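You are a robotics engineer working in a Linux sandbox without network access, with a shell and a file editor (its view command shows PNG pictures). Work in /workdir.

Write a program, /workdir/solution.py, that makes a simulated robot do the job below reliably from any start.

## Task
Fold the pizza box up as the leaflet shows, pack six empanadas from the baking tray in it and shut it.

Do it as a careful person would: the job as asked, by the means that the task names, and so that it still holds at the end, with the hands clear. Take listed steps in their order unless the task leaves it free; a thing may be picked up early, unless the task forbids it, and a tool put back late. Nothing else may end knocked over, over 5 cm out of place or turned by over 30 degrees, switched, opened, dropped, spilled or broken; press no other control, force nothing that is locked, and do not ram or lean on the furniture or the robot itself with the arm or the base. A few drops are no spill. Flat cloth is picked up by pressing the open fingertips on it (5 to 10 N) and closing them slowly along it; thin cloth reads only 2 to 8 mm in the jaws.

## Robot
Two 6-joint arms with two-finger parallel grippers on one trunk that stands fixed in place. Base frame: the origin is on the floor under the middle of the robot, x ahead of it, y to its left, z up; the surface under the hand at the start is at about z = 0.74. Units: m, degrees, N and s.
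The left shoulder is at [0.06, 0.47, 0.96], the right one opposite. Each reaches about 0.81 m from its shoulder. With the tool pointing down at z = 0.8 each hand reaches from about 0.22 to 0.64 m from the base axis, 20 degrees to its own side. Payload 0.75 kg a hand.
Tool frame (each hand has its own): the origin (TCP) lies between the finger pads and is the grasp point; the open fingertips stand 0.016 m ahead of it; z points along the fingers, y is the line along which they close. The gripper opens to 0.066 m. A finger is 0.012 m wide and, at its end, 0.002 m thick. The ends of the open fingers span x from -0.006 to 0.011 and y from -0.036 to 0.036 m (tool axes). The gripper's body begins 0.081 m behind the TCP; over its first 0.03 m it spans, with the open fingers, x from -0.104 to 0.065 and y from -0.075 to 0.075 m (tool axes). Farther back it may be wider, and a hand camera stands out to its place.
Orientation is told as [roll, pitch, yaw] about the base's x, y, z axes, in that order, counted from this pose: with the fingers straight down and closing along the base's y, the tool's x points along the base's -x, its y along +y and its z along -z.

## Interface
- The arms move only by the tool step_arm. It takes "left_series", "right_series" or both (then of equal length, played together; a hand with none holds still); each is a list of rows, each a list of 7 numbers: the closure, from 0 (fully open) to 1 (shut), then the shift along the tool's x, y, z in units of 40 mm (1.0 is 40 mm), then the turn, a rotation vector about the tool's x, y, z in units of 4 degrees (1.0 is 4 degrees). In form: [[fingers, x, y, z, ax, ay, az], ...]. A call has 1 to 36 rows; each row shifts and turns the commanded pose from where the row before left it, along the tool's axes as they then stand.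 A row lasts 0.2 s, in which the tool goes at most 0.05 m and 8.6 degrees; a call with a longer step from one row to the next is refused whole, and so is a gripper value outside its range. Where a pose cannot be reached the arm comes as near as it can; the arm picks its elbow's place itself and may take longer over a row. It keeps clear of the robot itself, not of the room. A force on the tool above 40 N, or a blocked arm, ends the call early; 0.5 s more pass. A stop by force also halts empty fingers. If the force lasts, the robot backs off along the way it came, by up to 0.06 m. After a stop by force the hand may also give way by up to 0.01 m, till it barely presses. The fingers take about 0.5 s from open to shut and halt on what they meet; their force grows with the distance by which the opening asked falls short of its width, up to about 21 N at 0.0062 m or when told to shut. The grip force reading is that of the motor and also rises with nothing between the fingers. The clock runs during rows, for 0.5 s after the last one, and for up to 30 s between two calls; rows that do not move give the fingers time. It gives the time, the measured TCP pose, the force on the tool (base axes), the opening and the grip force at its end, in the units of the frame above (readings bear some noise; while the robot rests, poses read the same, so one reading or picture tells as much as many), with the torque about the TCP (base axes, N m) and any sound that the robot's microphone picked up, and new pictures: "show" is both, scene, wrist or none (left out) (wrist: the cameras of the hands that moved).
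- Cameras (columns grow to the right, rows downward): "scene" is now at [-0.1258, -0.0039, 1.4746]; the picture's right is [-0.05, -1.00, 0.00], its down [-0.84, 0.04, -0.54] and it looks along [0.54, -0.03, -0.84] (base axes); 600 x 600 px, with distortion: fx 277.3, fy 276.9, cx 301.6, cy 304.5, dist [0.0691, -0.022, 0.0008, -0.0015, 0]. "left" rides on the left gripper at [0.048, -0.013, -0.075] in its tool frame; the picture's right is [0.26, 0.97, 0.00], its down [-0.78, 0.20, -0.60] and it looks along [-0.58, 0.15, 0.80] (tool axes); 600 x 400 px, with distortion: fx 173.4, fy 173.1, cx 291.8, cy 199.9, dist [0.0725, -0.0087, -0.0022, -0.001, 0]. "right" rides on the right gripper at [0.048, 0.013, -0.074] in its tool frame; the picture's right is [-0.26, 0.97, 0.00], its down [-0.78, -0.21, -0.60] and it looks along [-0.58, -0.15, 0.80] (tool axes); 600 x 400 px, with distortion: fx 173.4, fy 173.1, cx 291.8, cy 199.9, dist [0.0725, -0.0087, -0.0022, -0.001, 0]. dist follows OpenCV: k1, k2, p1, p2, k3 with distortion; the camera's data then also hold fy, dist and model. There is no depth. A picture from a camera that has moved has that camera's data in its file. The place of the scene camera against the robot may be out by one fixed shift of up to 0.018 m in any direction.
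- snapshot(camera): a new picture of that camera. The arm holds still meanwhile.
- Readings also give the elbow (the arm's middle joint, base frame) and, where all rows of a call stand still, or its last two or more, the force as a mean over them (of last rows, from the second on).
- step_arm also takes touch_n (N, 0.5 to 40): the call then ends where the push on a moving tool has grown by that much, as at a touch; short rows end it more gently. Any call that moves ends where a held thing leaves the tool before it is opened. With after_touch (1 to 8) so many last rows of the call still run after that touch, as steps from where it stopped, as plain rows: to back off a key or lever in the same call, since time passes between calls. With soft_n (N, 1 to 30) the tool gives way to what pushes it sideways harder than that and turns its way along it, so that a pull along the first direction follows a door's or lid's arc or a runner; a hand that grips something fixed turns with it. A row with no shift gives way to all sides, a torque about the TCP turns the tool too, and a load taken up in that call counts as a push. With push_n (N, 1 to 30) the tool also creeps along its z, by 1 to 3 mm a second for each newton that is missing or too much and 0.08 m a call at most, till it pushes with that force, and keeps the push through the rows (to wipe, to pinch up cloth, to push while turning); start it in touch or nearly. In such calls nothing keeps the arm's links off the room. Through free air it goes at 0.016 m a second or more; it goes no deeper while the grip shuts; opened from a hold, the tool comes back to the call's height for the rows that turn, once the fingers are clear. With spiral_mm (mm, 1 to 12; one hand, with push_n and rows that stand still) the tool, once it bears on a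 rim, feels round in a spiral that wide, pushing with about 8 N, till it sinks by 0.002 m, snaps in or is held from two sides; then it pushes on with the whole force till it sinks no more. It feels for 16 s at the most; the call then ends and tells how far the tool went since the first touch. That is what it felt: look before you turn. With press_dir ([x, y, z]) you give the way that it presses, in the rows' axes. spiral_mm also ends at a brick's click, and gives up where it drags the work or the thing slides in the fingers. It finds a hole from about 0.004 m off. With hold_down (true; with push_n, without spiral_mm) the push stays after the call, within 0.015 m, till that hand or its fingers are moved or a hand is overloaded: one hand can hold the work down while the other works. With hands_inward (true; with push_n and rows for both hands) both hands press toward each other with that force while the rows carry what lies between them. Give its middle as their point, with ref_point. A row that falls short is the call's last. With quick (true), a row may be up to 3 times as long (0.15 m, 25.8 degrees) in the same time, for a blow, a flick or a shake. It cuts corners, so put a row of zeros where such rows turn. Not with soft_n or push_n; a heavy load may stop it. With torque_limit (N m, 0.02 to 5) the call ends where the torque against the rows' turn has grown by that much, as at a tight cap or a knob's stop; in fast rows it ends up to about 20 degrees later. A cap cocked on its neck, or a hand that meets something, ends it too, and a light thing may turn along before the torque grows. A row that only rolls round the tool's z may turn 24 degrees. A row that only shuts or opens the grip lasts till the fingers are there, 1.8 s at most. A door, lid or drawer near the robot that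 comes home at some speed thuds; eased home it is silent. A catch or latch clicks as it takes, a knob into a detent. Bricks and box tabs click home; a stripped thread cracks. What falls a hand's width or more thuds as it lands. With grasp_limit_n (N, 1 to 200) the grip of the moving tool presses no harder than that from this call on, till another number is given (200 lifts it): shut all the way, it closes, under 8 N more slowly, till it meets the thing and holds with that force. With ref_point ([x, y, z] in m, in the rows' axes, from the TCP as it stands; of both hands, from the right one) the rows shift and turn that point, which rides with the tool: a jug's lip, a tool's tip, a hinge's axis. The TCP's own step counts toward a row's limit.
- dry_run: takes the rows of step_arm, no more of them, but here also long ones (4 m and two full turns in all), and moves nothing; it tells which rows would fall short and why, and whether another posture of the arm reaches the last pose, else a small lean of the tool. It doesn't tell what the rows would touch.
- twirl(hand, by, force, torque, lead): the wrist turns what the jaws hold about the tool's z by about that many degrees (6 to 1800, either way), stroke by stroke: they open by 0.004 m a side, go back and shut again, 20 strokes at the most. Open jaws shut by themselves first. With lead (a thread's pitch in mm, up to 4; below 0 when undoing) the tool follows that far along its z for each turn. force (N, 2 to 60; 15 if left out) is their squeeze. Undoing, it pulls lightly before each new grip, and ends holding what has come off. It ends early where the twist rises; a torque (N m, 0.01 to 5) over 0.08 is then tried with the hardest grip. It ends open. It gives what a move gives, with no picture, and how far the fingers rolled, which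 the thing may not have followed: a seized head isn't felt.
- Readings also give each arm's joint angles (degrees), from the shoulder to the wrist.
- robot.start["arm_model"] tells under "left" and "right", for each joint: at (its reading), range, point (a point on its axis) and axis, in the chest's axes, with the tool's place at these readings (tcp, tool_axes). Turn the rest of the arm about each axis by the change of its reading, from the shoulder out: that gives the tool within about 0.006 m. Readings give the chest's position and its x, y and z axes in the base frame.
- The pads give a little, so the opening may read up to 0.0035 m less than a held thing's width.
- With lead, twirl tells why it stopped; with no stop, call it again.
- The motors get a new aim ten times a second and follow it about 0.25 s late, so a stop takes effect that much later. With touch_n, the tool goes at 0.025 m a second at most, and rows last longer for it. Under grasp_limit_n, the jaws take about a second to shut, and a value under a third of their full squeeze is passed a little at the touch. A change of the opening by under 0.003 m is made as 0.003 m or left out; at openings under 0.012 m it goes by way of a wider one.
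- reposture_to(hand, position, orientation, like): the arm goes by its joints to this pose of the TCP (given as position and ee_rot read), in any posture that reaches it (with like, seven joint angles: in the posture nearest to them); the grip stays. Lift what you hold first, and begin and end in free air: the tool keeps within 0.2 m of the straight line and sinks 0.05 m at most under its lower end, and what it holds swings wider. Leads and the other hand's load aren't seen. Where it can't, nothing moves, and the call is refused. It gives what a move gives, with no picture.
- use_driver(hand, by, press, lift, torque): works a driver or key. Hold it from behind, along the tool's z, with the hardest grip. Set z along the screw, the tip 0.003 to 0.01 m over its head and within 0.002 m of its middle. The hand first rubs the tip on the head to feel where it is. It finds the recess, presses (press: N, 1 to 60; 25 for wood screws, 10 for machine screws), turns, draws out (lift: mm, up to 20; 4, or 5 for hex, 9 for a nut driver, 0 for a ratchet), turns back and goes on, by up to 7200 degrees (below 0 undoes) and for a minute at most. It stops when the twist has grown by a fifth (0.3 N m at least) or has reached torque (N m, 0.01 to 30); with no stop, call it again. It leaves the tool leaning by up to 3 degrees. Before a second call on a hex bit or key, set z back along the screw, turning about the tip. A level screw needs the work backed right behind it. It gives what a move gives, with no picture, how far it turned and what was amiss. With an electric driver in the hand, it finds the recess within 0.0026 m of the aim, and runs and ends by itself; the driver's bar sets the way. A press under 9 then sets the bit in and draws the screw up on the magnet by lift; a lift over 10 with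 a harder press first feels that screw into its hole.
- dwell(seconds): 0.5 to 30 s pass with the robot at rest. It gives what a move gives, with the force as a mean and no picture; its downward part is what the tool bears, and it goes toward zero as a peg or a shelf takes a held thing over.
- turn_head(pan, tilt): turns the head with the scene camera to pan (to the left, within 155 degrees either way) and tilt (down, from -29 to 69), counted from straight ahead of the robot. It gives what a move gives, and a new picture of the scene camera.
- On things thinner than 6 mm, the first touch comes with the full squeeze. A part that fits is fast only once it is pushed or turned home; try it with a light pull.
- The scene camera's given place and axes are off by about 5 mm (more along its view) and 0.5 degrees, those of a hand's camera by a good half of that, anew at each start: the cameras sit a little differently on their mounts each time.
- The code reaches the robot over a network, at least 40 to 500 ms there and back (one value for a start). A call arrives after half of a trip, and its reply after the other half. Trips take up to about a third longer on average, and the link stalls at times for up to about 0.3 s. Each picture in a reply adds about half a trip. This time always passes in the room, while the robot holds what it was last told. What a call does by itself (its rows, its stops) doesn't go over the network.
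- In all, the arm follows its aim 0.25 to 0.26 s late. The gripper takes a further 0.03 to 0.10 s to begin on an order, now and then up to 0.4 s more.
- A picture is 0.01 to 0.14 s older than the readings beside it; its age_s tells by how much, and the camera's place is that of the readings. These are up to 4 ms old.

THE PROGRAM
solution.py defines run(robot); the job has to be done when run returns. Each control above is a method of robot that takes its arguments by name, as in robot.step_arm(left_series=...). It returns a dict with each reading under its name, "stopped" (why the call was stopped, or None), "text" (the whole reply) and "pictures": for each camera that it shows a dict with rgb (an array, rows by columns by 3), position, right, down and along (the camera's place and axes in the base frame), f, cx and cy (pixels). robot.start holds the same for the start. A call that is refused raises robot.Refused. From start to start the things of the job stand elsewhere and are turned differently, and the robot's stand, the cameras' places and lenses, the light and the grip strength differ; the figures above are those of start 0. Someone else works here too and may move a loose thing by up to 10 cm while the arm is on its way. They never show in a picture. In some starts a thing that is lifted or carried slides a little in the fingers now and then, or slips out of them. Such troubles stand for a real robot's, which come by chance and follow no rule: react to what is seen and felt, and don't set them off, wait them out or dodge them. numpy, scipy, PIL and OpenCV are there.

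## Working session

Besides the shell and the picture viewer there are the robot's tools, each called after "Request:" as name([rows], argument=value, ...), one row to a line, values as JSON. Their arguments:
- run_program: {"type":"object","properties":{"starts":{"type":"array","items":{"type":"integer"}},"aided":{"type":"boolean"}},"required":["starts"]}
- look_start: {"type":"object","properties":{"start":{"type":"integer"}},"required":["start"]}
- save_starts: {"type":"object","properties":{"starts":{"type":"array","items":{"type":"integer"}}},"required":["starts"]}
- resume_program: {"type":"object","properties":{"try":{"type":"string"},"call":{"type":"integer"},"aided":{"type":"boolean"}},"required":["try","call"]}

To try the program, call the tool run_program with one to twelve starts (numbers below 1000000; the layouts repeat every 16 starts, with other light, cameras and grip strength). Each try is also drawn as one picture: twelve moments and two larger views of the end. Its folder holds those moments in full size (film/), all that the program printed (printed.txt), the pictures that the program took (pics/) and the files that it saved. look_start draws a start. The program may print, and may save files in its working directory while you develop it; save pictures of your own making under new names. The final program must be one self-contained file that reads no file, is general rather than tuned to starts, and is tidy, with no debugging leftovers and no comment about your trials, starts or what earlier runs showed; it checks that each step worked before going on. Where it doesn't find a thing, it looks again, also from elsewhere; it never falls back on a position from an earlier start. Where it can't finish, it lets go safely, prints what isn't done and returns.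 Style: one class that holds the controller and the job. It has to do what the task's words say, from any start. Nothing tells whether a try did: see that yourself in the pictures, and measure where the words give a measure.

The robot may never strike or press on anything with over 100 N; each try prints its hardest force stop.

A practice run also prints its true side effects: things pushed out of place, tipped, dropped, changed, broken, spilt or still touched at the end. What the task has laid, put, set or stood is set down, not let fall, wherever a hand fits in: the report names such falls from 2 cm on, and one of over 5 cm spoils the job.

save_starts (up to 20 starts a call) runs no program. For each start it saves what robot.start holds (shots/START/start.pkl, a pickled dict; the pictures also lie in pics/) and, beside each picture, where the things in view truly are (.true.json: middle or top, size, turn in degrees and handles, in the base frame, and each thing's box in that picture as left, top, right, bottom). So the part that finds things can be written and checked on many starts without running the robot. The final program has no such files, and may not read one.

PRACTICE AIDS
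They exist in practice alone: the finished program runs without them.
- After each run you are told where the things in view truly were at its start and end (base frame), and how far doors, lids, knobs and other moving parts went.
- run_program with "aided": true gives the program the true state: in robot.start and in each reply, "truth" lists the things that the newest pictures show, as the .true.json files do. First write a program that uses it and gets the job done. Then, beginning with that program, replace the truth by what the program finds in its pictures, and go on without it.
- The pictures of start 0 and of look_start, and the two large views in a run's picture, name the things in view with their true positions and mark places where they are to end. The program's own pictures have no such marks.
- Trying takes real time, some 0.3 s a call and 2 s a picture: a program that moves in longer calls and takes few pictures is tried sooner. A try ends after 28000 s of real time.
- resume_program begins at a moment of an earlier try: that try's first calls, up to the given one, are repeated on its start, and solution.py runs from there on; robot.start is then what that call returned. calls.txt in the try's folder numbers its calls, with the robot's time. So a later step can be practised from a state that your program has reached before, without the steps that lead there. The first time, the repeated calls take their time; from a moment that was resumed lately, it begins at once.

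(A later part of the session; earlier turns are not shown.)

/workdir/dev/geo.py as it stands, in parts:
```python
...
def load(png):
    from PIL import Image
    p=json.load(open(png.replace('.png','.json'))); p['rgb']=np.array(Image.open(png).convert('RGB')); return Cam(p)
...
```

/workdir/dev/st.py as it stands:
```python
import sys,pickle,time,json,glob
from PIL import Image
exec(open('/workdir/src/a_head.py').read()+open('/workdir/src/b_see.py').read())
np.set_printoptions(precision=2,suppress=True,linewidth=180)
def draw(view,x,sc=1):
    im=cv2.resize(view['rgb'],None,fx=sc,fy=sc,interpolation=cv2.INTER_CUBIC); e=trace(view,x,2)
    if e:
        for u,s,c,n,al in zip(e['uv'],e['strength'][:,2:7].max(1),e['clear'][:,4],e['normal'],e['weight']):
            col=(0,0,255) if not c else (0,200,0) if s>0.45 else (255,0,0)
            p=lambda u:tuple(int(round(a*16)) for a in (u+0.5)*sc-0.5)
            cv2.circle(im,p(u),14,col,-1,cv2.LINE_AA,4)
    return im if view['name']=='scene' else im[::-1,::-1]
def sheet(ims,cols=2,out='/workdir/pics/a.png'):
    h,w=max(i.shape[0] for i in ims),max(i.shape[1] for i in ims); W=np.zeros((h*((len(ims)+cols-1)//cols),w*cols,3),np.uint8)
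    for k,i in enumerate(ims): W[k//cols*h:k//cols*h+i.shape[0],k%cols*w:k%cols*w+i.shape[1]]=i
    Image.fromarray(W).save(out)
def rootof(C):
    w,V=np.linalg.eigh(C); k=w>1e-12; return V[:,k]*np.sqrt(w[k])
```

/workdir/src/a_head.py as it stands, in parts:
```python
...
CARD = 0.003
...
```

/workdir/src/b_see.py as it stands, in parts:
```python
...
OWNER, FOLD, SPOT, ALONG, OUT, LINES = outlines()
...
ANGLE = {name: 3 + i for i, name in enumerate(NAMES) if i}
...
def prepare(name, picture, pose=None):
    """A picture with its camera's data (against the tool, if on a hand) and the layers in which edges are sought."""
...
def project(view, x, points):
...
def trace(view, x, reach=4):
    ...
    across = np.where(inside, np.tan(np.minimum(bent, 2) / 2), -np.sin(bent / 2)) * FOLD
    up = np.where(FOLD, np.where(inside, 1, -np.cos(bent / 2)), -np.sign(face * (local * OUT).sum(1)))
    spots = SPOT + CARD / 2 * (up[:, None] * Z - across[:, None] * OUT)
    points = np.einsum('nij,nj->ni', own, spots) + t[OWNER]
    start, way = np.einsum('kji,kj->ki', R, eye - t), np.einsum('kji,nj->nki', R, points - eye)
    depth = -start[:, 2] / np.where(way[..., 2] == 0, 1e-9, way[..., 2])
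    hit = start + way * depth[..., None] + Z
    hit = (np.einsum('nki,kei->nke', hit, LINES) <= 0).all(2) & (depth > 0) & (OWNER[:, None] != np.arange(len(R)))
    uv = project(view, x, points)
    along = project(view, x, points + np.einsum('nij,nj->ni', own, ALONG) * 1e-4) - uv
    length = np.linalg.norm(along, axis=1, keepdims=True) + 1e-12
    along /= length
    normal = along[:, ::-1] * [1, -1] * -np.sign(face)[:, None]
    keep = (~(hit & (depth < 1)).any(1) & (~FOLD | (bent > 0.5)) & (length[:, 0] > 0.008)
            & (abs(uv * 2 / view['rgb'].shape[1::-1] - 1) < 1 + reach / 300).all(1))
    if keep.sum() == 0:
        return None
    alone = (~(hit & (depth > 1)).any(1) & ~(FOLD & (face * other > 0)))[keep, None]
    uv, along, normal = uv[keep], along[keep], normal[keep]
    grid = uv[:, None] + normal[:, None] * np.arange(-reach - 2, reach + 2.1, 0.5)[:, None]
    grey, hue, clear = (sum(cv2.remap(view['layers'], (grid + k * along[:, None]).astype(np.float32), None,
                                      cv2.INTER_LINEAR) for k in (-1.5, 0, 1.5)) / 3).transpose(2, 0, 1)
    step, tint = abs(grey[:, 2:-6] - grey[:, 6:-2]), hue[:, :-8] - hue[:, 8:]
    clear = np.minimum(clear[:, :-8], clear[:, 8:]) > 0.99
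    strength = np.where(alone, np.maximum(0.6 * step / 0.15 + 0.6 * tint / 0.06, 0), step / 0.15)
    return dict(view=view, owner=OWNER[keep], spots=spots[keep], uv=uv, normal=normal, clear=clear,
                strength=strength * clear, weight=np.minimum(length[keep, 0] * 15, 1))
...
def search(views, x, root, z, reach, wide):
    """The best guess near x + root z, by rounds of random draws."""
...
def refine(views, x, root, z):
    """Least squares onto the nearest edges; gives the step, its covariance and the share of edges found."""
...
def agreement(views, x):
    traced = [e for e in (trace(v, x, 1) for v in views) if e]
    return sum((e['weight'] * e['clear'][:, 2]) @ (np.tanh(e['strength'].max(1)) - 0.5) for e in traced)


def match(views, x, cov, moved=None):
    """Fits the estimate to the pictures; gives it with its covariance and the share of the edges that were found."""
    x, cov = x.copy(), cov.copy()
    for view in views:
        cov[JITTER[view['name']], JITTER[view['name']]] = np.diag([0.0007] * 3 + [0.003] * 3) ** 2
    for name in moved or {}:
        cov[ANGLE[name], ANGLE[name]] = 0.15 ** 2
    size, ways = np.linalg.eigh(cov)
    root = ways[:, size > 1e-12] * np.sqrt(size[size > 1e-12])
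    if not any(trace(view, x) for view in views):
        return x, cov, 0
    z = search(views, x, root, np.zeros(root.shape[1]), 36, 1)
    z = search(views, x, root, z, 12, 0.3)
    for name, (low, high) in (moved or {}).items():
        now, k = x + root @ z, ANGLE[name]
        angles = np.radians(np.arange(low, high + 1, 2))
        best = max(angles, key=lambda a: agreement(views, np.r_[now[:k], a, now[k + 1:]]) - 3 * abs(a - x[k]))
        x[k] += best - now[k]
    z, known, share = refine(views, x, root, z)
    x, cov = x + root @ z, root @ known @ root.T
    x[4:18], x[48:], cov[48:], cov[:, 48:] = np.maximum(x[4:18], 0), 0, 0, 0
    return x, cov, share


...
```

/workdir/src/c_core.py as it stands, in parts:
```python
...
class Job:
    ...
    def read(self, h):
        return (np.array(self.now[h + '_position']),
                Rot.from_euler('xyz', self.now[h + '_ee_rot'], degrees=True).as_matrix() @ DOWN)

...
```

```bash
cd /workdir; for s in 12 5 7; do echo "# $s"; tail -n +3 runs/073_start$s/log.txt; done
```

```text
# 12
L0 t95 r0.75 (429 -94 0.5) e(1 -1 1) 
    drag r tip (-2 -71 3) err (-2 -3 1) F (-2 -1 20) w49.0/50 g0
    dragged r tip (-15 -80 3) err (4 7 0) F (8 8 1) w49.6/50 g0
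L1 t107 r0.75 (417 -104 0.7) e(1 -2 1) 
    d15 2:-0/12/26,11/1 5:-0/24/27,13/2 9:-1/22/26,13/3 13:-9/0/23,10/7 [1.6 [-1.  2.]]
L2 t124 r0.80 (417 -103 0.7) e(1 -1 1) s-=2[2]
    d11 >>['FORCE'] 2:1/0/-0,-2/2 >>['FORCE'] 5:-7/0/2,-1/7 [3.9 [3. 1.]]
L3 t140 r0.77 (421 -103 0.5) e(0 -1 0) s-=4[4]
    d13 >>['FORCE'] 2:3/1/-1,-3/0 >>['FORCE'] 5:-8/0/4,-2/6 [4.2 [5. 1.]]
L4 t155 r0.71 (426 -102 0.3) e(1 -0 0) s-=4[4]
    d13 2:-0/14/28,14/1 5:-1/23/28,14/2 9:-1/22/28,14/3 13:-1/22/30,14/4 18:-3/12/29,14/6 24:-3/10/28,14/6 31:-3/7/29,16/7 38:-5/9/27,15/9 45:-6/4/28,17/11 [61.1 [2. 1.]] >>['slip']
L5 t182 r0.55 (435 -101 -0.1) e(1 -1 1) s-=29[29]
    >>['slip'] 89:-3/1/11,-4/3 [89.1 [-3. -0.]]
L6 t204 r0.65 (452 -102 -0.3) e(0 -1 1) s-=46[48]
    >>['slip'] 149:-2/3/11,-3/2 [135.3 [5. 3.]] >>['slip']
L7 t230 r0.67 (482 -99 -0.6) e(-1 -2 0) s-=73[77]
    drag r tip (-1 -71 3) err (-1 -4 1) F (0 1 20) w49.0/50 g0
    dragged r tip (-61 -86 3) err (9 -4 0) F (10 6 3) w49.4/50 g0
L8 t243 r0.58 (419 -114 -0.1) e(1 -2 1) 
    78:-3/0/24,4/0 100:-3/0/22,3/-0 115:-2/0/22,6/3 130:-4/0/23,4/7 145:-2/2/25,9/9 160:3/9/24,8/10 [142.7 [-1.  2.]] >>['slip']
L9 t266 r0.66 (436 -112 -0.5) e(-2 -2 0) s-=79[82] fe-=0[-4] be-=0[-4]
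    81:-5/0/23,3/-0 100:1/0/25,6/-0 115:-3/0/20,6/5 130:-4/0/23,6/7 145:-2/2/24,11/8 >>['slip'] 160:3/9/20,6/4 >>['slip'] 166:3/8/22,9/1 [143.8 [12.  3.]]
L10 t294 r0.65 (476 -110 -1.7) e(-1 -2 0) s-=80[85] fe-=0[-6] be-=0[-6]
L11 t298 r0.59 (477 -109 -1.8) e(1 -1 0) s-=80[85] fe-=0[-6] be-=0[-6]
    drag r tip (1 -67 3) err (1 -4 1) F (1 1 19) w49.4/50 g0
    dragged r tip (-49 -76 3) err (13 -6 1) F (9 5 4) w49.3/50 g0
L12 t311 r0.60 (419 -117 -0.2) e(-0 -2 1) fe-=0[-6] be-=0[-6]
    83:-5/0/22,3/-0 100:-4/0/19,1/0 115:-3/0/23,4/3 130:-4/0/22,3/5 145:-2/2/24,9/7 160:1/9/25,9/9 172:3/9/24,0/9 [149.8 [-2.  2.]]
L13 t335 r0.60 (428 -115 -0.6) e(0 -1 0) s-=83[88] fe-=0[-14] be-=0[-14]
    86:-5/0/23,4/-0 100:-4/0/22,6/4 115:-4/0/23,9/6 130:-4/0/22,11/8 145:-3/0/24,9/8 >>['slip'] 160:2/8/13,-3/5 174:1/6/24,1/6 [150.1 [3. 3.]]
L14 t360 r0.61 (461 -114 -1.2) e(-0 -2 1) s-=84[89] fe-=0[-15] be-=0[-15]
L15 t362 r0.60 (462 -114 -1.3) e(0 -2 1) s-=84[89] fe-=0[-15] be-=0[-15]
    87:-3/0/23,6/-0 100:-3/0/20,6/0 115:-4/0/22,10/6 130:-4/0/23,11/7 145:-3/0/24,13/8 160:1/5/24,15/9 174:3/7/24,1/7 [154.2 [-0.  3.]]
L16 t386 r0.61 (470 -111 -1.7) e(-0 -1 0) s-=86[91] fe-=0[-24] be-=0[-24]
GIVEUP a place is out of reach

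# 5
L0 t97 r0.73 (438 -102 -0.1) e(1 -1 -0) 
    d12 2:-0/19/27,15/1 5:-4/10/23,12/2 9:-4/12/24,14/3 13:-4/12/25,14/4 18:-9/0/24,12/5 [1.2 [4. 1.]]
L1 t118 r0.78 (444 -101 -0.5) e(1 -0 -0) s-=0[1]
    d12 >>['FORCE'] 2:-6/0/-0,-4/4 [3.1 [4. 0.]]
L2 t133 r0.75 (450 -102 -0.8) e(0 -1 0) s-=2[3]
    d11 2:-0/19/29,15/2 5:-4/9/28,13/2 9:-4/12/27,14/2 13:-4/11/29,14/3 18:-5/10/30,14/4 24:-5/8/28,15/5 31:-5/5/28,14/6 38:-6/8/29,15/7 45:-6/5/28,15/9 [57.6 [6. 1.]] >>['slip']
L3 t162 r0.71 (461 -100 -1.0) e(2 0 -0) s-=26[26]
    86:-5/0/20,8/4 [86.9 [-3. -0.]]
L4 t184 r0.72 (475 -101 -1.3) e(1 -1 -0) s-=42[43]
    drag r tip (-2 -68 3) err (-2 -3 1) F (-6 -4 28) w49.1/50 g0
    dragged r tip (-50 -82 3) err (14 -3 0) F (12 5 9) w49.4/50 g0
L5 t198 r0.70 (417 -115 -0.4) e(1 -1 1) 
    149:-4/6/19,8/11 [135.9 [-2.  1.]]
L6 t224 r0.67 (436 -112 0.0) e(4 0 0) s-=71[76]
    >>['slip'] 149:-2/6/9,-2/3 [140.6 [3. 1.]]
L7 t250 r0.72 (468 -112 -0.6) e(-0 -2 0) s-=77[81]
L8 t252 r0.68 (471 -110 -0.7) e(2 -0 0) s-=78[81]
    80:-4/0/24,5/-0 100:-1/0/23,6/-0 115:-3/0/21,10/5 130:-3/0/24,13/7 145:-3/2/24,16/9 160:2/10/25,14/10 [144.0 [-0.  1.]]
L9 t275 r0.53 (492 -108 -1.6) e(8 -2 -1) s-=65[84] fe-=0[-4] be-=0[-4]
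    drag r tip (-1 -68 3) err (-1 -4 1) F (-9 -5 27) w49.1/50 g0
    dragged r tip (-65 -78 3) err (14 -6 0) F (12 5 9) w49.1/50 g0
L10 t290 r0.47* (414 -115 -0.8) e(4 -0 -1) s-=66[83] fe-=0[-4] be-=0[-4]
    149:-2/7/22,10/8 [144.9 [-7.  0.]] >>['slip']
L11 t314 r0.67 (427 -114 -0.6) e(-1 -2 0) s-=81[85] fe-=0[-8] be-=0[-8]
    84:-5/0/22,5/0 100:-2/0/22,6/0 115:-3/0/23,8/4 130:-3/0/23,10/8 145:-2/0/25,12/9 160:0/8/21,11/11 166:2/9/20,-1/9 [148.4 [3. 3.]] >>['slip']
L12 t338 r0.62 (452 -111 -0.9) e(-1 -2 0) s-=83[87] fe-=0[-11] be-=0[-11]
    85:-4/0/22,6/0 100:-3/0/22,2/0 115:-3/0/23,11/4 130:-3/0/23,11/6 145:-3/0/23,13/7 160:0/6/24,13/10 172:1/8/23,-0/8 [150.4 [3. 3.]]
L13 t364 r0.63 (471 -107 -1.6) e(-0 -1 0) s-=84[89] fe-=0[-16] be-=0[-16]
    87:-5/0/21,6/0 100:-3/0/22,10/5 115:-3/0/23,12/7 130:-3/0/22,11/9 145:-3/0/23,16/10 160:-7/9/26,15/13 174:1/7/23,0/8 [151.4 [4. 2.]]
L14 t388 r0.62 (481 -104 -2.4) e(0 -1 -0) s-=85[90] fe-=0[-18] be-=0[-18]
    drag r tip (-2 -63 3) err (-2 -1 1) F (-2 -2 30) w48.6/50 g0
    dragged r tip (-53 -75 3) err (15 -4 0) F (11 5 10) w49.1/50 g0
L15 t402 r0.62 (419 -116 -0.7) e(0 -2 0) s-=85[89] fe-=0[-18] be-=0[-18]
    88:-4/0/25,5/-0 100:-4/0/23,4/4 115:-3/0/24,10/7 130:-4/0/23,12/10 145:-3/0/24,14/11 160:-1/4/23,16/12 174:1/9/26,2/10 [153.6 [-0.  2.]]
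L16 t427 r0.60 (424 -114 -0.8) e(-0 -2 0) s-=87[91] fe-=0[-23] be-=0[-23]
L17 t432 r0.69 (425 -112 -0.9) e(0 -0 0) s-=86[91] fe-=0[-23] be-=0[-23]
    drag r tip (-4 -72 3) err (-4 -2 1) F (-7 -4 28) w49.4/50 g0
    dragged r tip (-14 -74 3) err (13 -4 0) F (10 5 9) w49.4/50 g0
L18 t446 r0.72 (405 -116 -0.4) e(-0 0 -0) s-=86[91] fe-=0[-23] be-=0[-23]
    d13 2:-0/19/21,20/-2 5:-4/9/23,21/-0 9:-4/9/24,20/-1 13:-4/8/25,21/-1 18:-9/0/23,19/0 [2.4 [-13.  -2.]]
L19 t466 r0.64 (389 -118 -0.5) e(0 -0 0) s+=3[2] s-=86[91] fe-=0[-23] be-=0[-23]
    d14 2:-0/19/24,19/-0 5:-4/9/25,19/1 9:-4/13/25,21/2 13:-4/11/25,22/2 18:-4/10/28,19/1 24:-4/10/26,21/1 31:-4/7/25,19/2 38:-5/7/24,18/0 45:-6/8/33,13/-1 [55.9 [-19.  -3.]] >>['slip']
L20 t495 r0.60 (356 -120 -0.5) e(-1 2 -0) s+=27[26] s-=85[91] fe-=0[-23] be-=0[-23]
L21 t496 r0.54 (357 -122 -0.5) e(-1 0 -0) s+=29[26] s-=84[90] fe-=0[-23] be-=0[-23]
    >>['slip'] 140:-4/0/21,6/5 [128.7 [-4. -1.]]
L22 t526 r0.59* (342 -123 -0.6) e(-1 -1 0) s+=69[70] s-=84[90] fe-=0[-23] be-=0[-23]
    149:-1/7/12,9/4 [145.4 [2. 1.]]
L23 t551 r0.64 (324 -124 -0.2) e(-1 -0 -0) s+=76[83] s-=84[90] fe+=0[-6] fe-=0[-23] be+=0[-7] be-=0[-23]
    drag r tip (-3 -72 3) err (-3 -4 1) F (-3 -6 28) w49.4/50 g0
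    dragged r tip (57 -49 3) err (-16 9 1) F (-14 -7 30) w48.3/50 g0
L24 t566 r0.62 (386 -104 0.8) e(0 -1 -0) s+=77[83] s-=84[90] fe+=0[-6] fe-=0[-23] be+=0[-7] be-=0[-23]
    79:-10/0/16,5/-0 100:-1/0/16,8/-0 115:-3/0/14,10/0 130:-3/0/26,5/1 145:-3/1/30,5/3 160:-1/13/28,3/6 [147.8 [-4. -1.]]
L25 t590 r0.54 (362 -104 0.8) e(-4 3 -0) s+=81[85] s-=85[90] fe+=0[-10] fe-=0[-23] be+=0[-10] be-=0[-23]
    84:-6/0/14,2/1 100:-4/0/14,5/0 115:-3/0/21,6/3 130:-2/0/27,5/4 145:-1/3/27,5/5 >>['slip'] 160:2/9/20,10/7 166:0/5/11,1/7 [147.1 [-2. -4.]]
L26 t616 r0.60 (331 -108 1.8) e(-3 -0 -0) s+=76[87] s-=85[90] fe+=0[-11] fe-=0[-23] be+=0[-11] be-=0[-23]
    drag r tip (-3 -65 3) err (-3 -2 1) F (-2 -2 23) w49.4/50 g0
    dragged r tip (47 -56 3) err (-17 13 0) F (-13 -3 22) w48.9/50 g0
L27 t630 r0.55 (387 -101 1.2) e(-2 1 0) s+=76[86] s-=85[90] fe+=0[-11] fe-=0[-23] be+=0[-11] be-=0[-23]
    78:-9/0/20,1/-0 100:-2/0/18,1/0 115:-2/0/13,10/2 130:-2/0/17,8/3 145:-2/4/28,5/5 >>['slip'] 160:1/10/21,11/5 172:2/6/29,-6/8 [150.4 [-3. -2.]]
L28 t656 r0.62 (362 -103 1.6) e(-0 -0 -0) s+=84[89] s-=85[90] fe+=0[-16] fe-=0[-23] be+=0[-16] be-=0[-23]
    87:-5/0/17,5/0 100:-1/0/20,2/0 115:-2/0/17,6/2 130:-2/0/29,3/4 145:-2/1/29,4/5 >>['slip'] 160:-1/7/15,10/7 174:1/4/24,-5/9 [149.9 [-5. -2.]]
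L29 t681 r0.60 (340 -105 1.9) e(2 -1 -0) s+=87[89] s-=84[90] fe+=0[-16] fe-=0[-23] be+=0[-16] be-=0[-23]
== sides t=687.2

# 7
L0 t99 r0.81 (383 -148 0.1) e(0 1 0) 
    drag r tip (-2 -70 3) err (-2 -2 1) F (-3 -4 19) w49.5/50 g0
    dragged r tip (25 -41 4) err (-2 -9 0) F (-10 -12 24) w48.8/50 g0
L1 t113 r0.80 (410 -118 -0.6) e(-0 1 0) 
    d10 2:0/12/29,15/3 5:-0/24/25,14/4 9:-9/0/21,9/4 [0.2 [ 7. -2.]]
L2 t133 r0.83 (417 -120 -1.3) e(0 1 -0) s-=0[0]
    d11 2:0/15/34,16/3 5:0/24/32,15/4 9:-0/24/26,15/5 13:-1/23/28,15/5 18:-3/13/23,12/4 24:-4/11/26,13/5 31:-4/8/28,14/6 38:-4/9/25,15/7 45:-5/7/26,15/9 [54.5 [ 5. -1.]] >>['slip']
L3 t163 r0.73 (428 -119 -1.9) e(1 1 0) s-=26[24]
    >>['slip'] 85:-4/0/11,3/5 [62.0 [10. -2.]]
L4 t188 r0.72 (445 -119 -2.5) e(-0 0 1) s-=43[40]
    149:-3/0/19,6/5 [130.3 [ 8. -1.]]
L5 t219 r0.66 (465 -118 -1.8) e(0 1 0) s-=72[77]
    149:-1/8/20,11/5 [145.3 [-3. -1.]] >>['slip']
L6 t246 r0.67 (470 -117 -1.7) e(-2 0 0) s-=80[84] fe-=0[-9] be-=0[-9]
    83:-4/0/23,4/-0 100:-3/0/22,-5/0 115:-3/0/26,11/4 130:-3/0/23,9/5 145:-2/3/22,13/7 160:2/9/24,13/9 [147.7 [-2. -1.]]
L7 t271 r0.63 (472 -116 -1.7) e(-0 0 0) s-=81[86] fe-=0[-11] be-=0[-11]
    84:-6/0/20,5/0 100:-4/0/22,3/4 115:-4/0/24,13/6 130:-4/0/23,15/7 145:-3/0/23,15/7 >>['slip'] 160:2/7/13,-6/5 166:2/7/15,-5/4 [147.9 [4. 2.]]
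L8 t298 r0.61 (490 -112 -1.8) e(-1 0 0) s-=83[87] fe-=0[-11] be-=0[-11]
    drag r tip (-2 -67 3) err (-2 -4 1) F (1 -0 19) w49.8/50 g0
    dragged r tip (-65 -73 4) err (13 -6 1) F (10 7 3) w49.2/50 g0
L9 t313 r0.70 (422 -115 0.2) e(-1 0 0) fe-=0[-11] be-=0[-11]
    86:-5/0/22,5/0 100:-4/0/20,9/4 115:-3/0/22,10/6 130:-4/0/21,11/7 145:-3/0/21,15/8 160:0/6/23,8/10 172:2/8/24,-1/6 [151.9 [2. 1.]]
L10 t340 r0.67 (434 -111 -0.6) e(-1 -0 0) s-=85[90] fe-=0[-19] be-=0[-19]
    88:-3/0/26,7/-0 100:-3/0/18,5/-0 115:-3/0/21,8/4 130:-3/0/22,9/6 145:-3/0/23,9/7 160:1/7/24,12/9 174:2/7/22,-1/7 [159.1 [-1.  0.]]
L11 t366 r0.61 (440 -107 -1.2) e(-1 0 1) s-=89[93] fe-=0[-33] be-=0[-33]
L12 t372 r0.71 (440 -107 -1.4) e(-1 0 1) s-=88[93] fe-=0[-33] be-=0[-33]
    drag r tip (-5 -68 3) err (-5 2 1) F (-3 -0 27) w48.8/50 g0
    dragged r tip (-28 -75 4) err (15 -3 1) F (12 5 9) w49.2/50 g0
L13 t387 r0.68 (408 -116 -0.9) e(0 0 0) s-=87[93] fe-=0[-33] be-=0[-33]
    d15 2:0/12/22,18/-3 5:-0/24/23,20/-2 9:-0/23/25,21/-1 13:-0/22/24,20/-1 18:-2/15/26,18/-2 24:-11/0/27,16/2 [6.7 [-13.  -2.]]
L14 t410 r0.72 (393 -117 -0.9) e(-1 1 0) s+=5[7] s-=88[92] fe-=0[-33] be-=0[-33]
    d15 2:-0/15/23,20/-1 5:-2/13/25,18/-0 9:-2/12/25,19/0 13:-3/10/26,21/1 18:-3/12/28,20/2 24:-4/10/24,22/2 31:-4/7/25,19/2 38:-4/6/24,19/2 45:-6/5/32,10/1 [63.8 [-10.  -2.]] >>['slip']
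L15 t440 r0.54 (376 -119 -1.3) e(-0 1 -0) s+=32[30] s-=87[92] fe-=0[-33] be-=0[-33]
    >>['slip'] 144:1/13/20,-0/2 [139.2 [ 2. -2.]]
L16 t471 r0.63 (364 -119 -1.1) e(2 -1 -0) s+=81[80] s-=87[92] fe-=0[-33] be-=0[-33]
    84:-7/0/15,6/-0 100:-2/0/17,6/-0 115:-3/0/22,6/1 130:-4/0/31,0/1 145:-1/3/29,3/2 160:2/7/18,1/4 [144.8 [-2.  0.]] >>['slip']
L17 t497 r0.64 (344 -117 -1.0) e(-3 1 -0) s+=78[84] s-=88[92] fe+=0[-6] fe-=0[-33] be+=0[-6] be-=0[-33]
    80:-12/0/13,6/0 100:-3/0/18,7/-0 115:-4/0/22,8/0 130:-4/0/29,5/1 >>['slip'] 145:-1/1/21,4/3 160:1/6/14,-0/6 166:2/6/13,1/5 [147.2 [ 1. -2.]]
L18 t526 r0.66 (326 -116 -1.0) e(-3 1 -0) s+=84[87] fe+=0[-10] fe-=0[-33] be+=0[-10] be-=0[-33]
    drag r tip (-4 -73 4) err (-4 -3 2) F (-3 -4 24) w49.5/50 g0
    dragged r tip (54 -55 4) err (-17 10 0) F (-15 -6 26) w48.2/50 g0
L19 t541 r0.67 (389 -106 0.5) e(-2 1 0) fe+=0[-10] fe-=0[-33] be+=0[-10] be-=0[-33]
    88:-4/0/17,4/0 100:-1/0/17,4/-0 115:-2/0/15,8/1 130:-3/0/27,3/2 145:-2/1/33,3/4 160:-1/9/26,-4/7 172:2/4/27,-9/7 [151.7 [ 3. -2.]]
L20 t566 r0.62 (380 -107 1.1) e(-2 0 0) s+=86[89] s-=88[92] fe+=0[-18] fe-=0[-33] be+=0[-19] be-=0[-33]
    88:-7/0/15,6/0 100:-3/0/13,8/-0 115:-3/0/16,8/-0 130:-3/0/31,1/1 145:-2/2/29,1/1 >>['slip'] 160:2/7/22,2/3 174:1/2/28,-8/6 [152.8 [ 1. -2.]]
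L21 t595 r0.63 (361 -105 0.9) e(-5 1 -0) s+=80[90] fe+=0[-20] fe-=0[-33] be+=0[-21] be-=0[-33]
    83:-6/0/20,-3/0 100:-3/0/15,-2/2 115:-2/0/18,2/4 130:-4/0/25,-1/6 145:-2/3/27,1/7 >>['slip'] 160:1/5/6,8/3 174:0/4/33,-10/5 [153.5 [-2. -3.]]
L22 t623 r0.61 (345 -106 1.7) e(-1 1 -0) s+=87[91] s-=88[92] fe+=0[-22] fe-=0[-33] be+=0[-23] be-=0[-33]
== sides t=629.5
```

```bash
cd /workdir; cat >> dev/st.py <<'E'
TRUTH={'front':'front wall','top':'wall top','inner':'inner wall','back':'back wall','lid':'lid','flap':'lid flap'}
for _s,_n in ((1,'left '),(-1,'right ')):
    for _a,_b in (('side','side'),('front ear','front ear'),('back ear','back ear'),('wing','lid wing')): TRUTH[_a,_s]=_n+_b
def looks(run):
    out=[]
    with open(f'/workdir/runs/{run}/looks.pkl','rb') as f:
        while True:
            try: out.append(pickle.load(f))
            except EOFError: return out
def views(L): return [prepare(v['name'],dict(v['pic'],rgb=cv2.imdecode(v['pic']['rgb'],-1)),v['pose']) for v in L['views']]
def true(L):
    x=L['x'].copy(); b=L['seen']['pizza box']; x[:2]=b['centre'][:2]+L['gauge']
    for n,k in ANGLE.items(): x[k]=np.radians(L['seen'].get('pizza box '+TRUTH[n],{'now':0})['now'])
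    return x
E
cd dev; python3 - <<'E'
from st import *
Ls=looks('073_start5'); L=Ls[8]; V=views(L); x=true(L); x[:3]=L['x'][:3]
L2=Ls[23]; V2=views(L2); x2=true(L2); x2[:3]=L2['x'][:3]
print(L['seen']['pizza box right side'],L['seen']['pizza box'])
sheet([draw(V[1],x,2)[200:800,200:1000],draw(V[0],x,5)[1050:1650,1300:2100],draw(V2[1],x2,2)[200:800,200:1000],draw(V2[0],x2,5)[1150:1750,1300:2100]])
E
```

```text
{'name': 'pizza box right side', 'centre': [0.351, -0.107, 0.766], 'moves': 'turns', 'axis': [0.01, 1.0, 0.0], 'pivot': [0.355, -0.107, 0.742], 'now': 81.3, 'shut_open': [90.0, 0.0], 't': 252.3} {'name': 'pizza box', 'centre': [0.461, -0.109, 0.742], 'size': [0.213, 0.223, 0.003], 'yaw': 179.0, 'tilt': 0, 'foot_top_z': [0.74, 0.743], 't': 252.3}
```

View /workdir/pics/a.png

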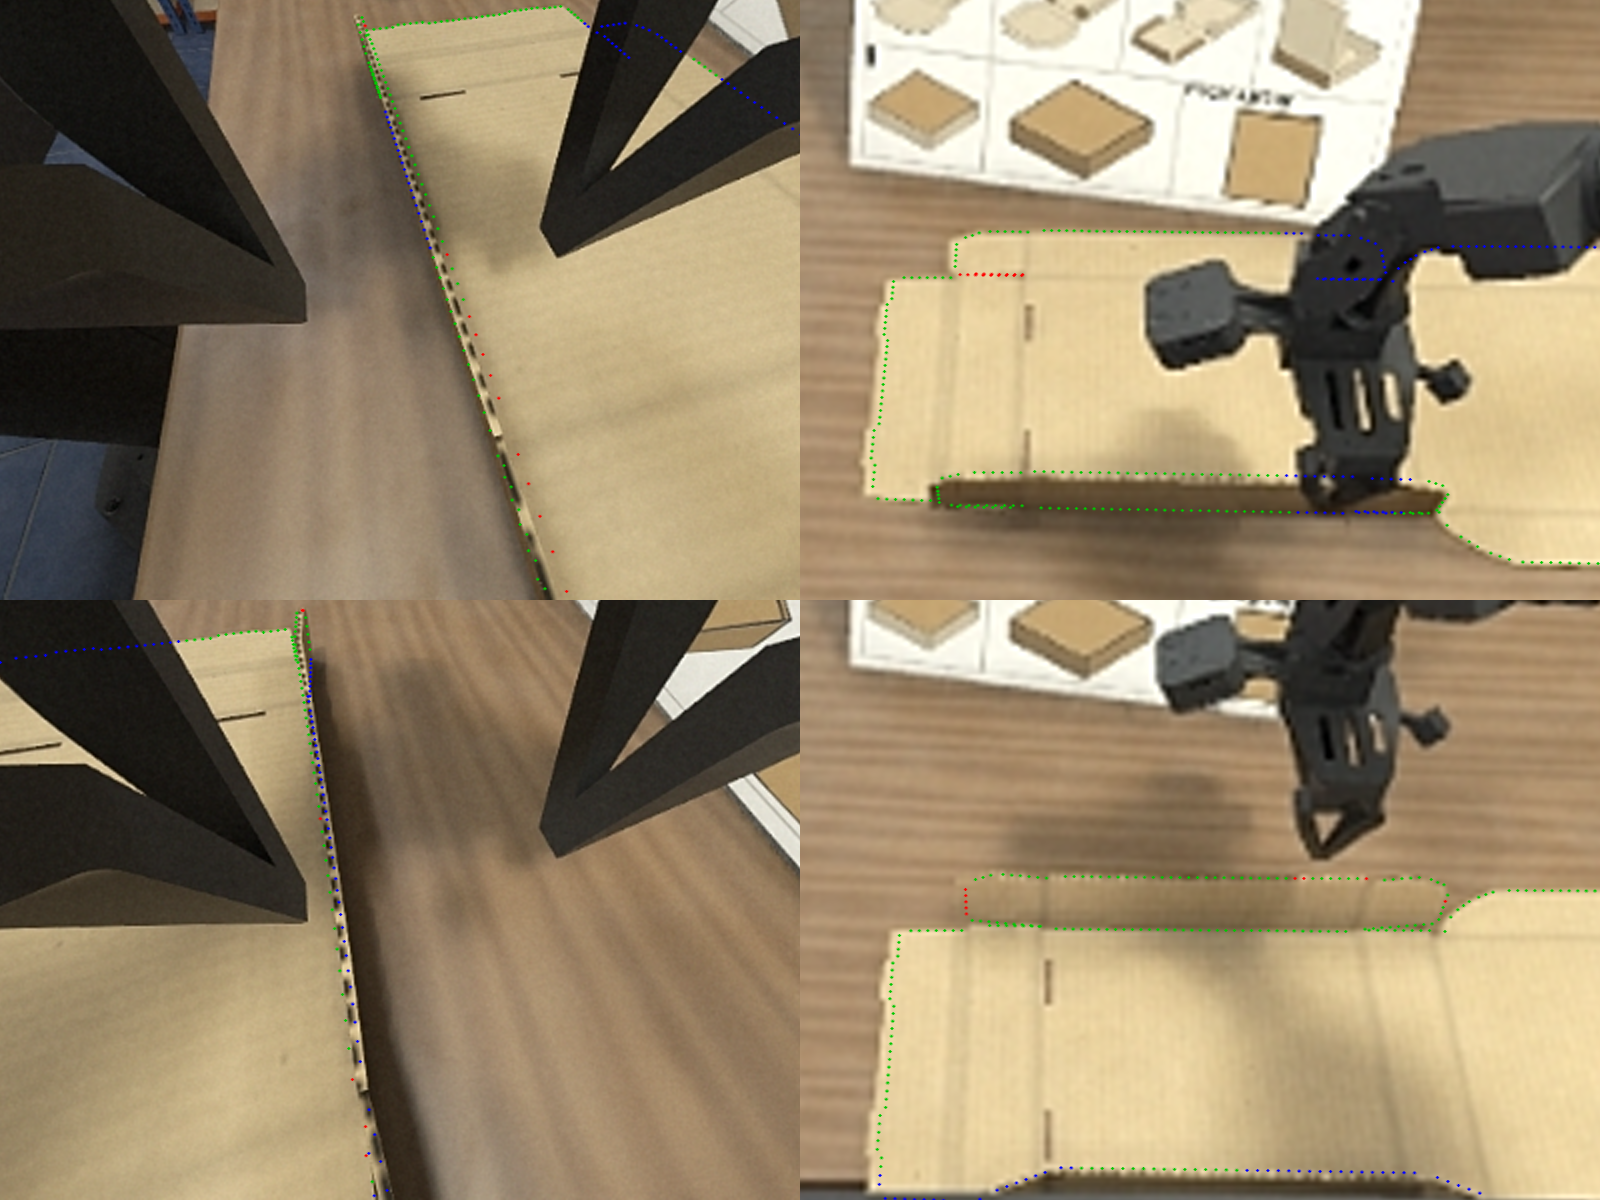

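```bash
cd /workdir; python3 - <<'E'
s=open('src/b_see.py').read()
s=s.replace("""    uv = project(view, x, points)
    along =""","""    alone = ~(hit & (depth > 1)).any(1) & ~(FOLD & (face * other > 0))
    spots[:, 2] = np.where(FOLD | alone | (own[:, 2, 2] > 0.99), spots[:, 2], np.sign(face) * CARD / 2)
    points = np.einsum('nij,nj->ni', own, spots) + t[OWNER]
    uv = project(view, x, points)
    along =""").replace("""    alone = (~(hit & (depth > 1)).any(1) & ~(FOLD & (face * other > 0)))[keep, None]
    uv, along, normal = uv[keep], along[keep], normal[keep]""","""    uv, along, normal, alone = uv[keep], along[keep], normal[keep], alone[keep, None]""")
a=s.index("    for name, (low, high) in (moved"); b=s.index("    x, cov = x + root @ z")
s=s[:a]+'''    for name, (low, high) in (moved or {}).items():
        k, tried = ANGLE[name], []
        for a in np.radians(np.linspace(low, high, int((high - low) / 7) + 2)):
            y = np.r_[x[:k], a - root[k] @ z, x[k + 1:]]
            w = refine(views, y, root, search(views, y, root, z, 8, 0.25))[0]
            tried.append((agreement(views, y + root @ w) - 20 * abs(y[k] + root[k] @ w - x[k]), y, w))
        _, x, z = max(tried, key=lambda t: t[0])
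    z, known, share = refine(views, x, root, z)
'''+s[b:]
s=s.replace("x[4:18], x[48:], cov[48:], cov[:, 48:] = np.maximum(x[4:18], 0), 0, 0, 0","x[48:], cov[48:], cov[:, 48:] = 0, 0, 0")
open('src/b_see.py','w').write(s)
E
cat > dev/t5.py <<'E'
from st import *
def relook(L,x0,V):
    spread=np.r_[0.012,0.012,0.04,0,np.where(x0[4:18]>0.1,0.03,0),np.zeros(48)]
    return match(V,x0,np.diag(spread**2),L['moved'])
if __name__=='__main__':
  for run in sys.argv[1:]:
    out=[]; t0=time.time()
    for i,L in enumerate(looks(run)):
        xt=true(L)
        if not L['moved'] or xt[4:18].min()<-0.15: continue
        x0=L['x0'].copy(); n=list(L['moved'])[0]; k=ANGLE[n]; x0[4:18]=np.maximum(xt[4:18],0); x0[k]=L['x0'][k]
        x,_,sh=relook(L,x0,views(L)); out.append('%d:%.0f%+.0f(%.0f,%.0f)'%(i,np.degrees(xt[k]),np.degrees(x[k]-xt[k]),*(x[:2]-xt[:2])*1000))
    print(run,'%.1fs'%((time.time()-t0)/len(out)),' '.join(out))
E
cd dev; python3 t5.py 072_start12 072_start5 073_start12 073_start5 073_start7; python3 - <<'E'
from st import *
L=looks('073_start5')[0]; V=views(L); sheet([draw(V[0],L['x'],4)[900:1400,950:1950]],1)
E
```

```text
072_start12 0.9s 2:4+1(0,-2) 3:5+0(1,-1) 5:24-1(1,-1) 6:38+1(2,-2) 8:72+4(-5,-5) 10:76-0(-1,-2) 11:76+7(-7,-4) 13:81-0(-2,-2) 15:83-1(-1,-2)
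072_start5 0.9s 3:-0+0(1,-1) 5:1-1(0,-1) 7:21+0(1,-0) 9:35+2(0,-2) 11:70+2(2,-0) 13:71-1(4,-0) 14:71-0(0,-1) 16:76+5(-2,-2) 17:76+3(-1,-1)
073_start12 0.9s 2:2+0(1,-1) 3:4+0(0,-2) 4:4-0(1,-1) 5:29-1(2,-1) 6:48-1(0,-0) 7:77-6(4,-3) 9:82+0(-2,-3) 10:85-0(-1,-2) 11:85-4(3,-1)
073_start5 0.9s 1:1+0(1,-1) 2:3-1(0,-1) 3:26-1(2,-1) 4:43-1(1,-1) 6:76-1(4,0) 7:81-1(-0,-2) 8:81-1(2,-0) 9:84-13(11,-2) 11:85-14(11,-3)
073_start7 1.0s 2:0+1(0,-0) 3:24+2(0,1) 4:40+3(-0,0) 5:77-1(3,2)
```

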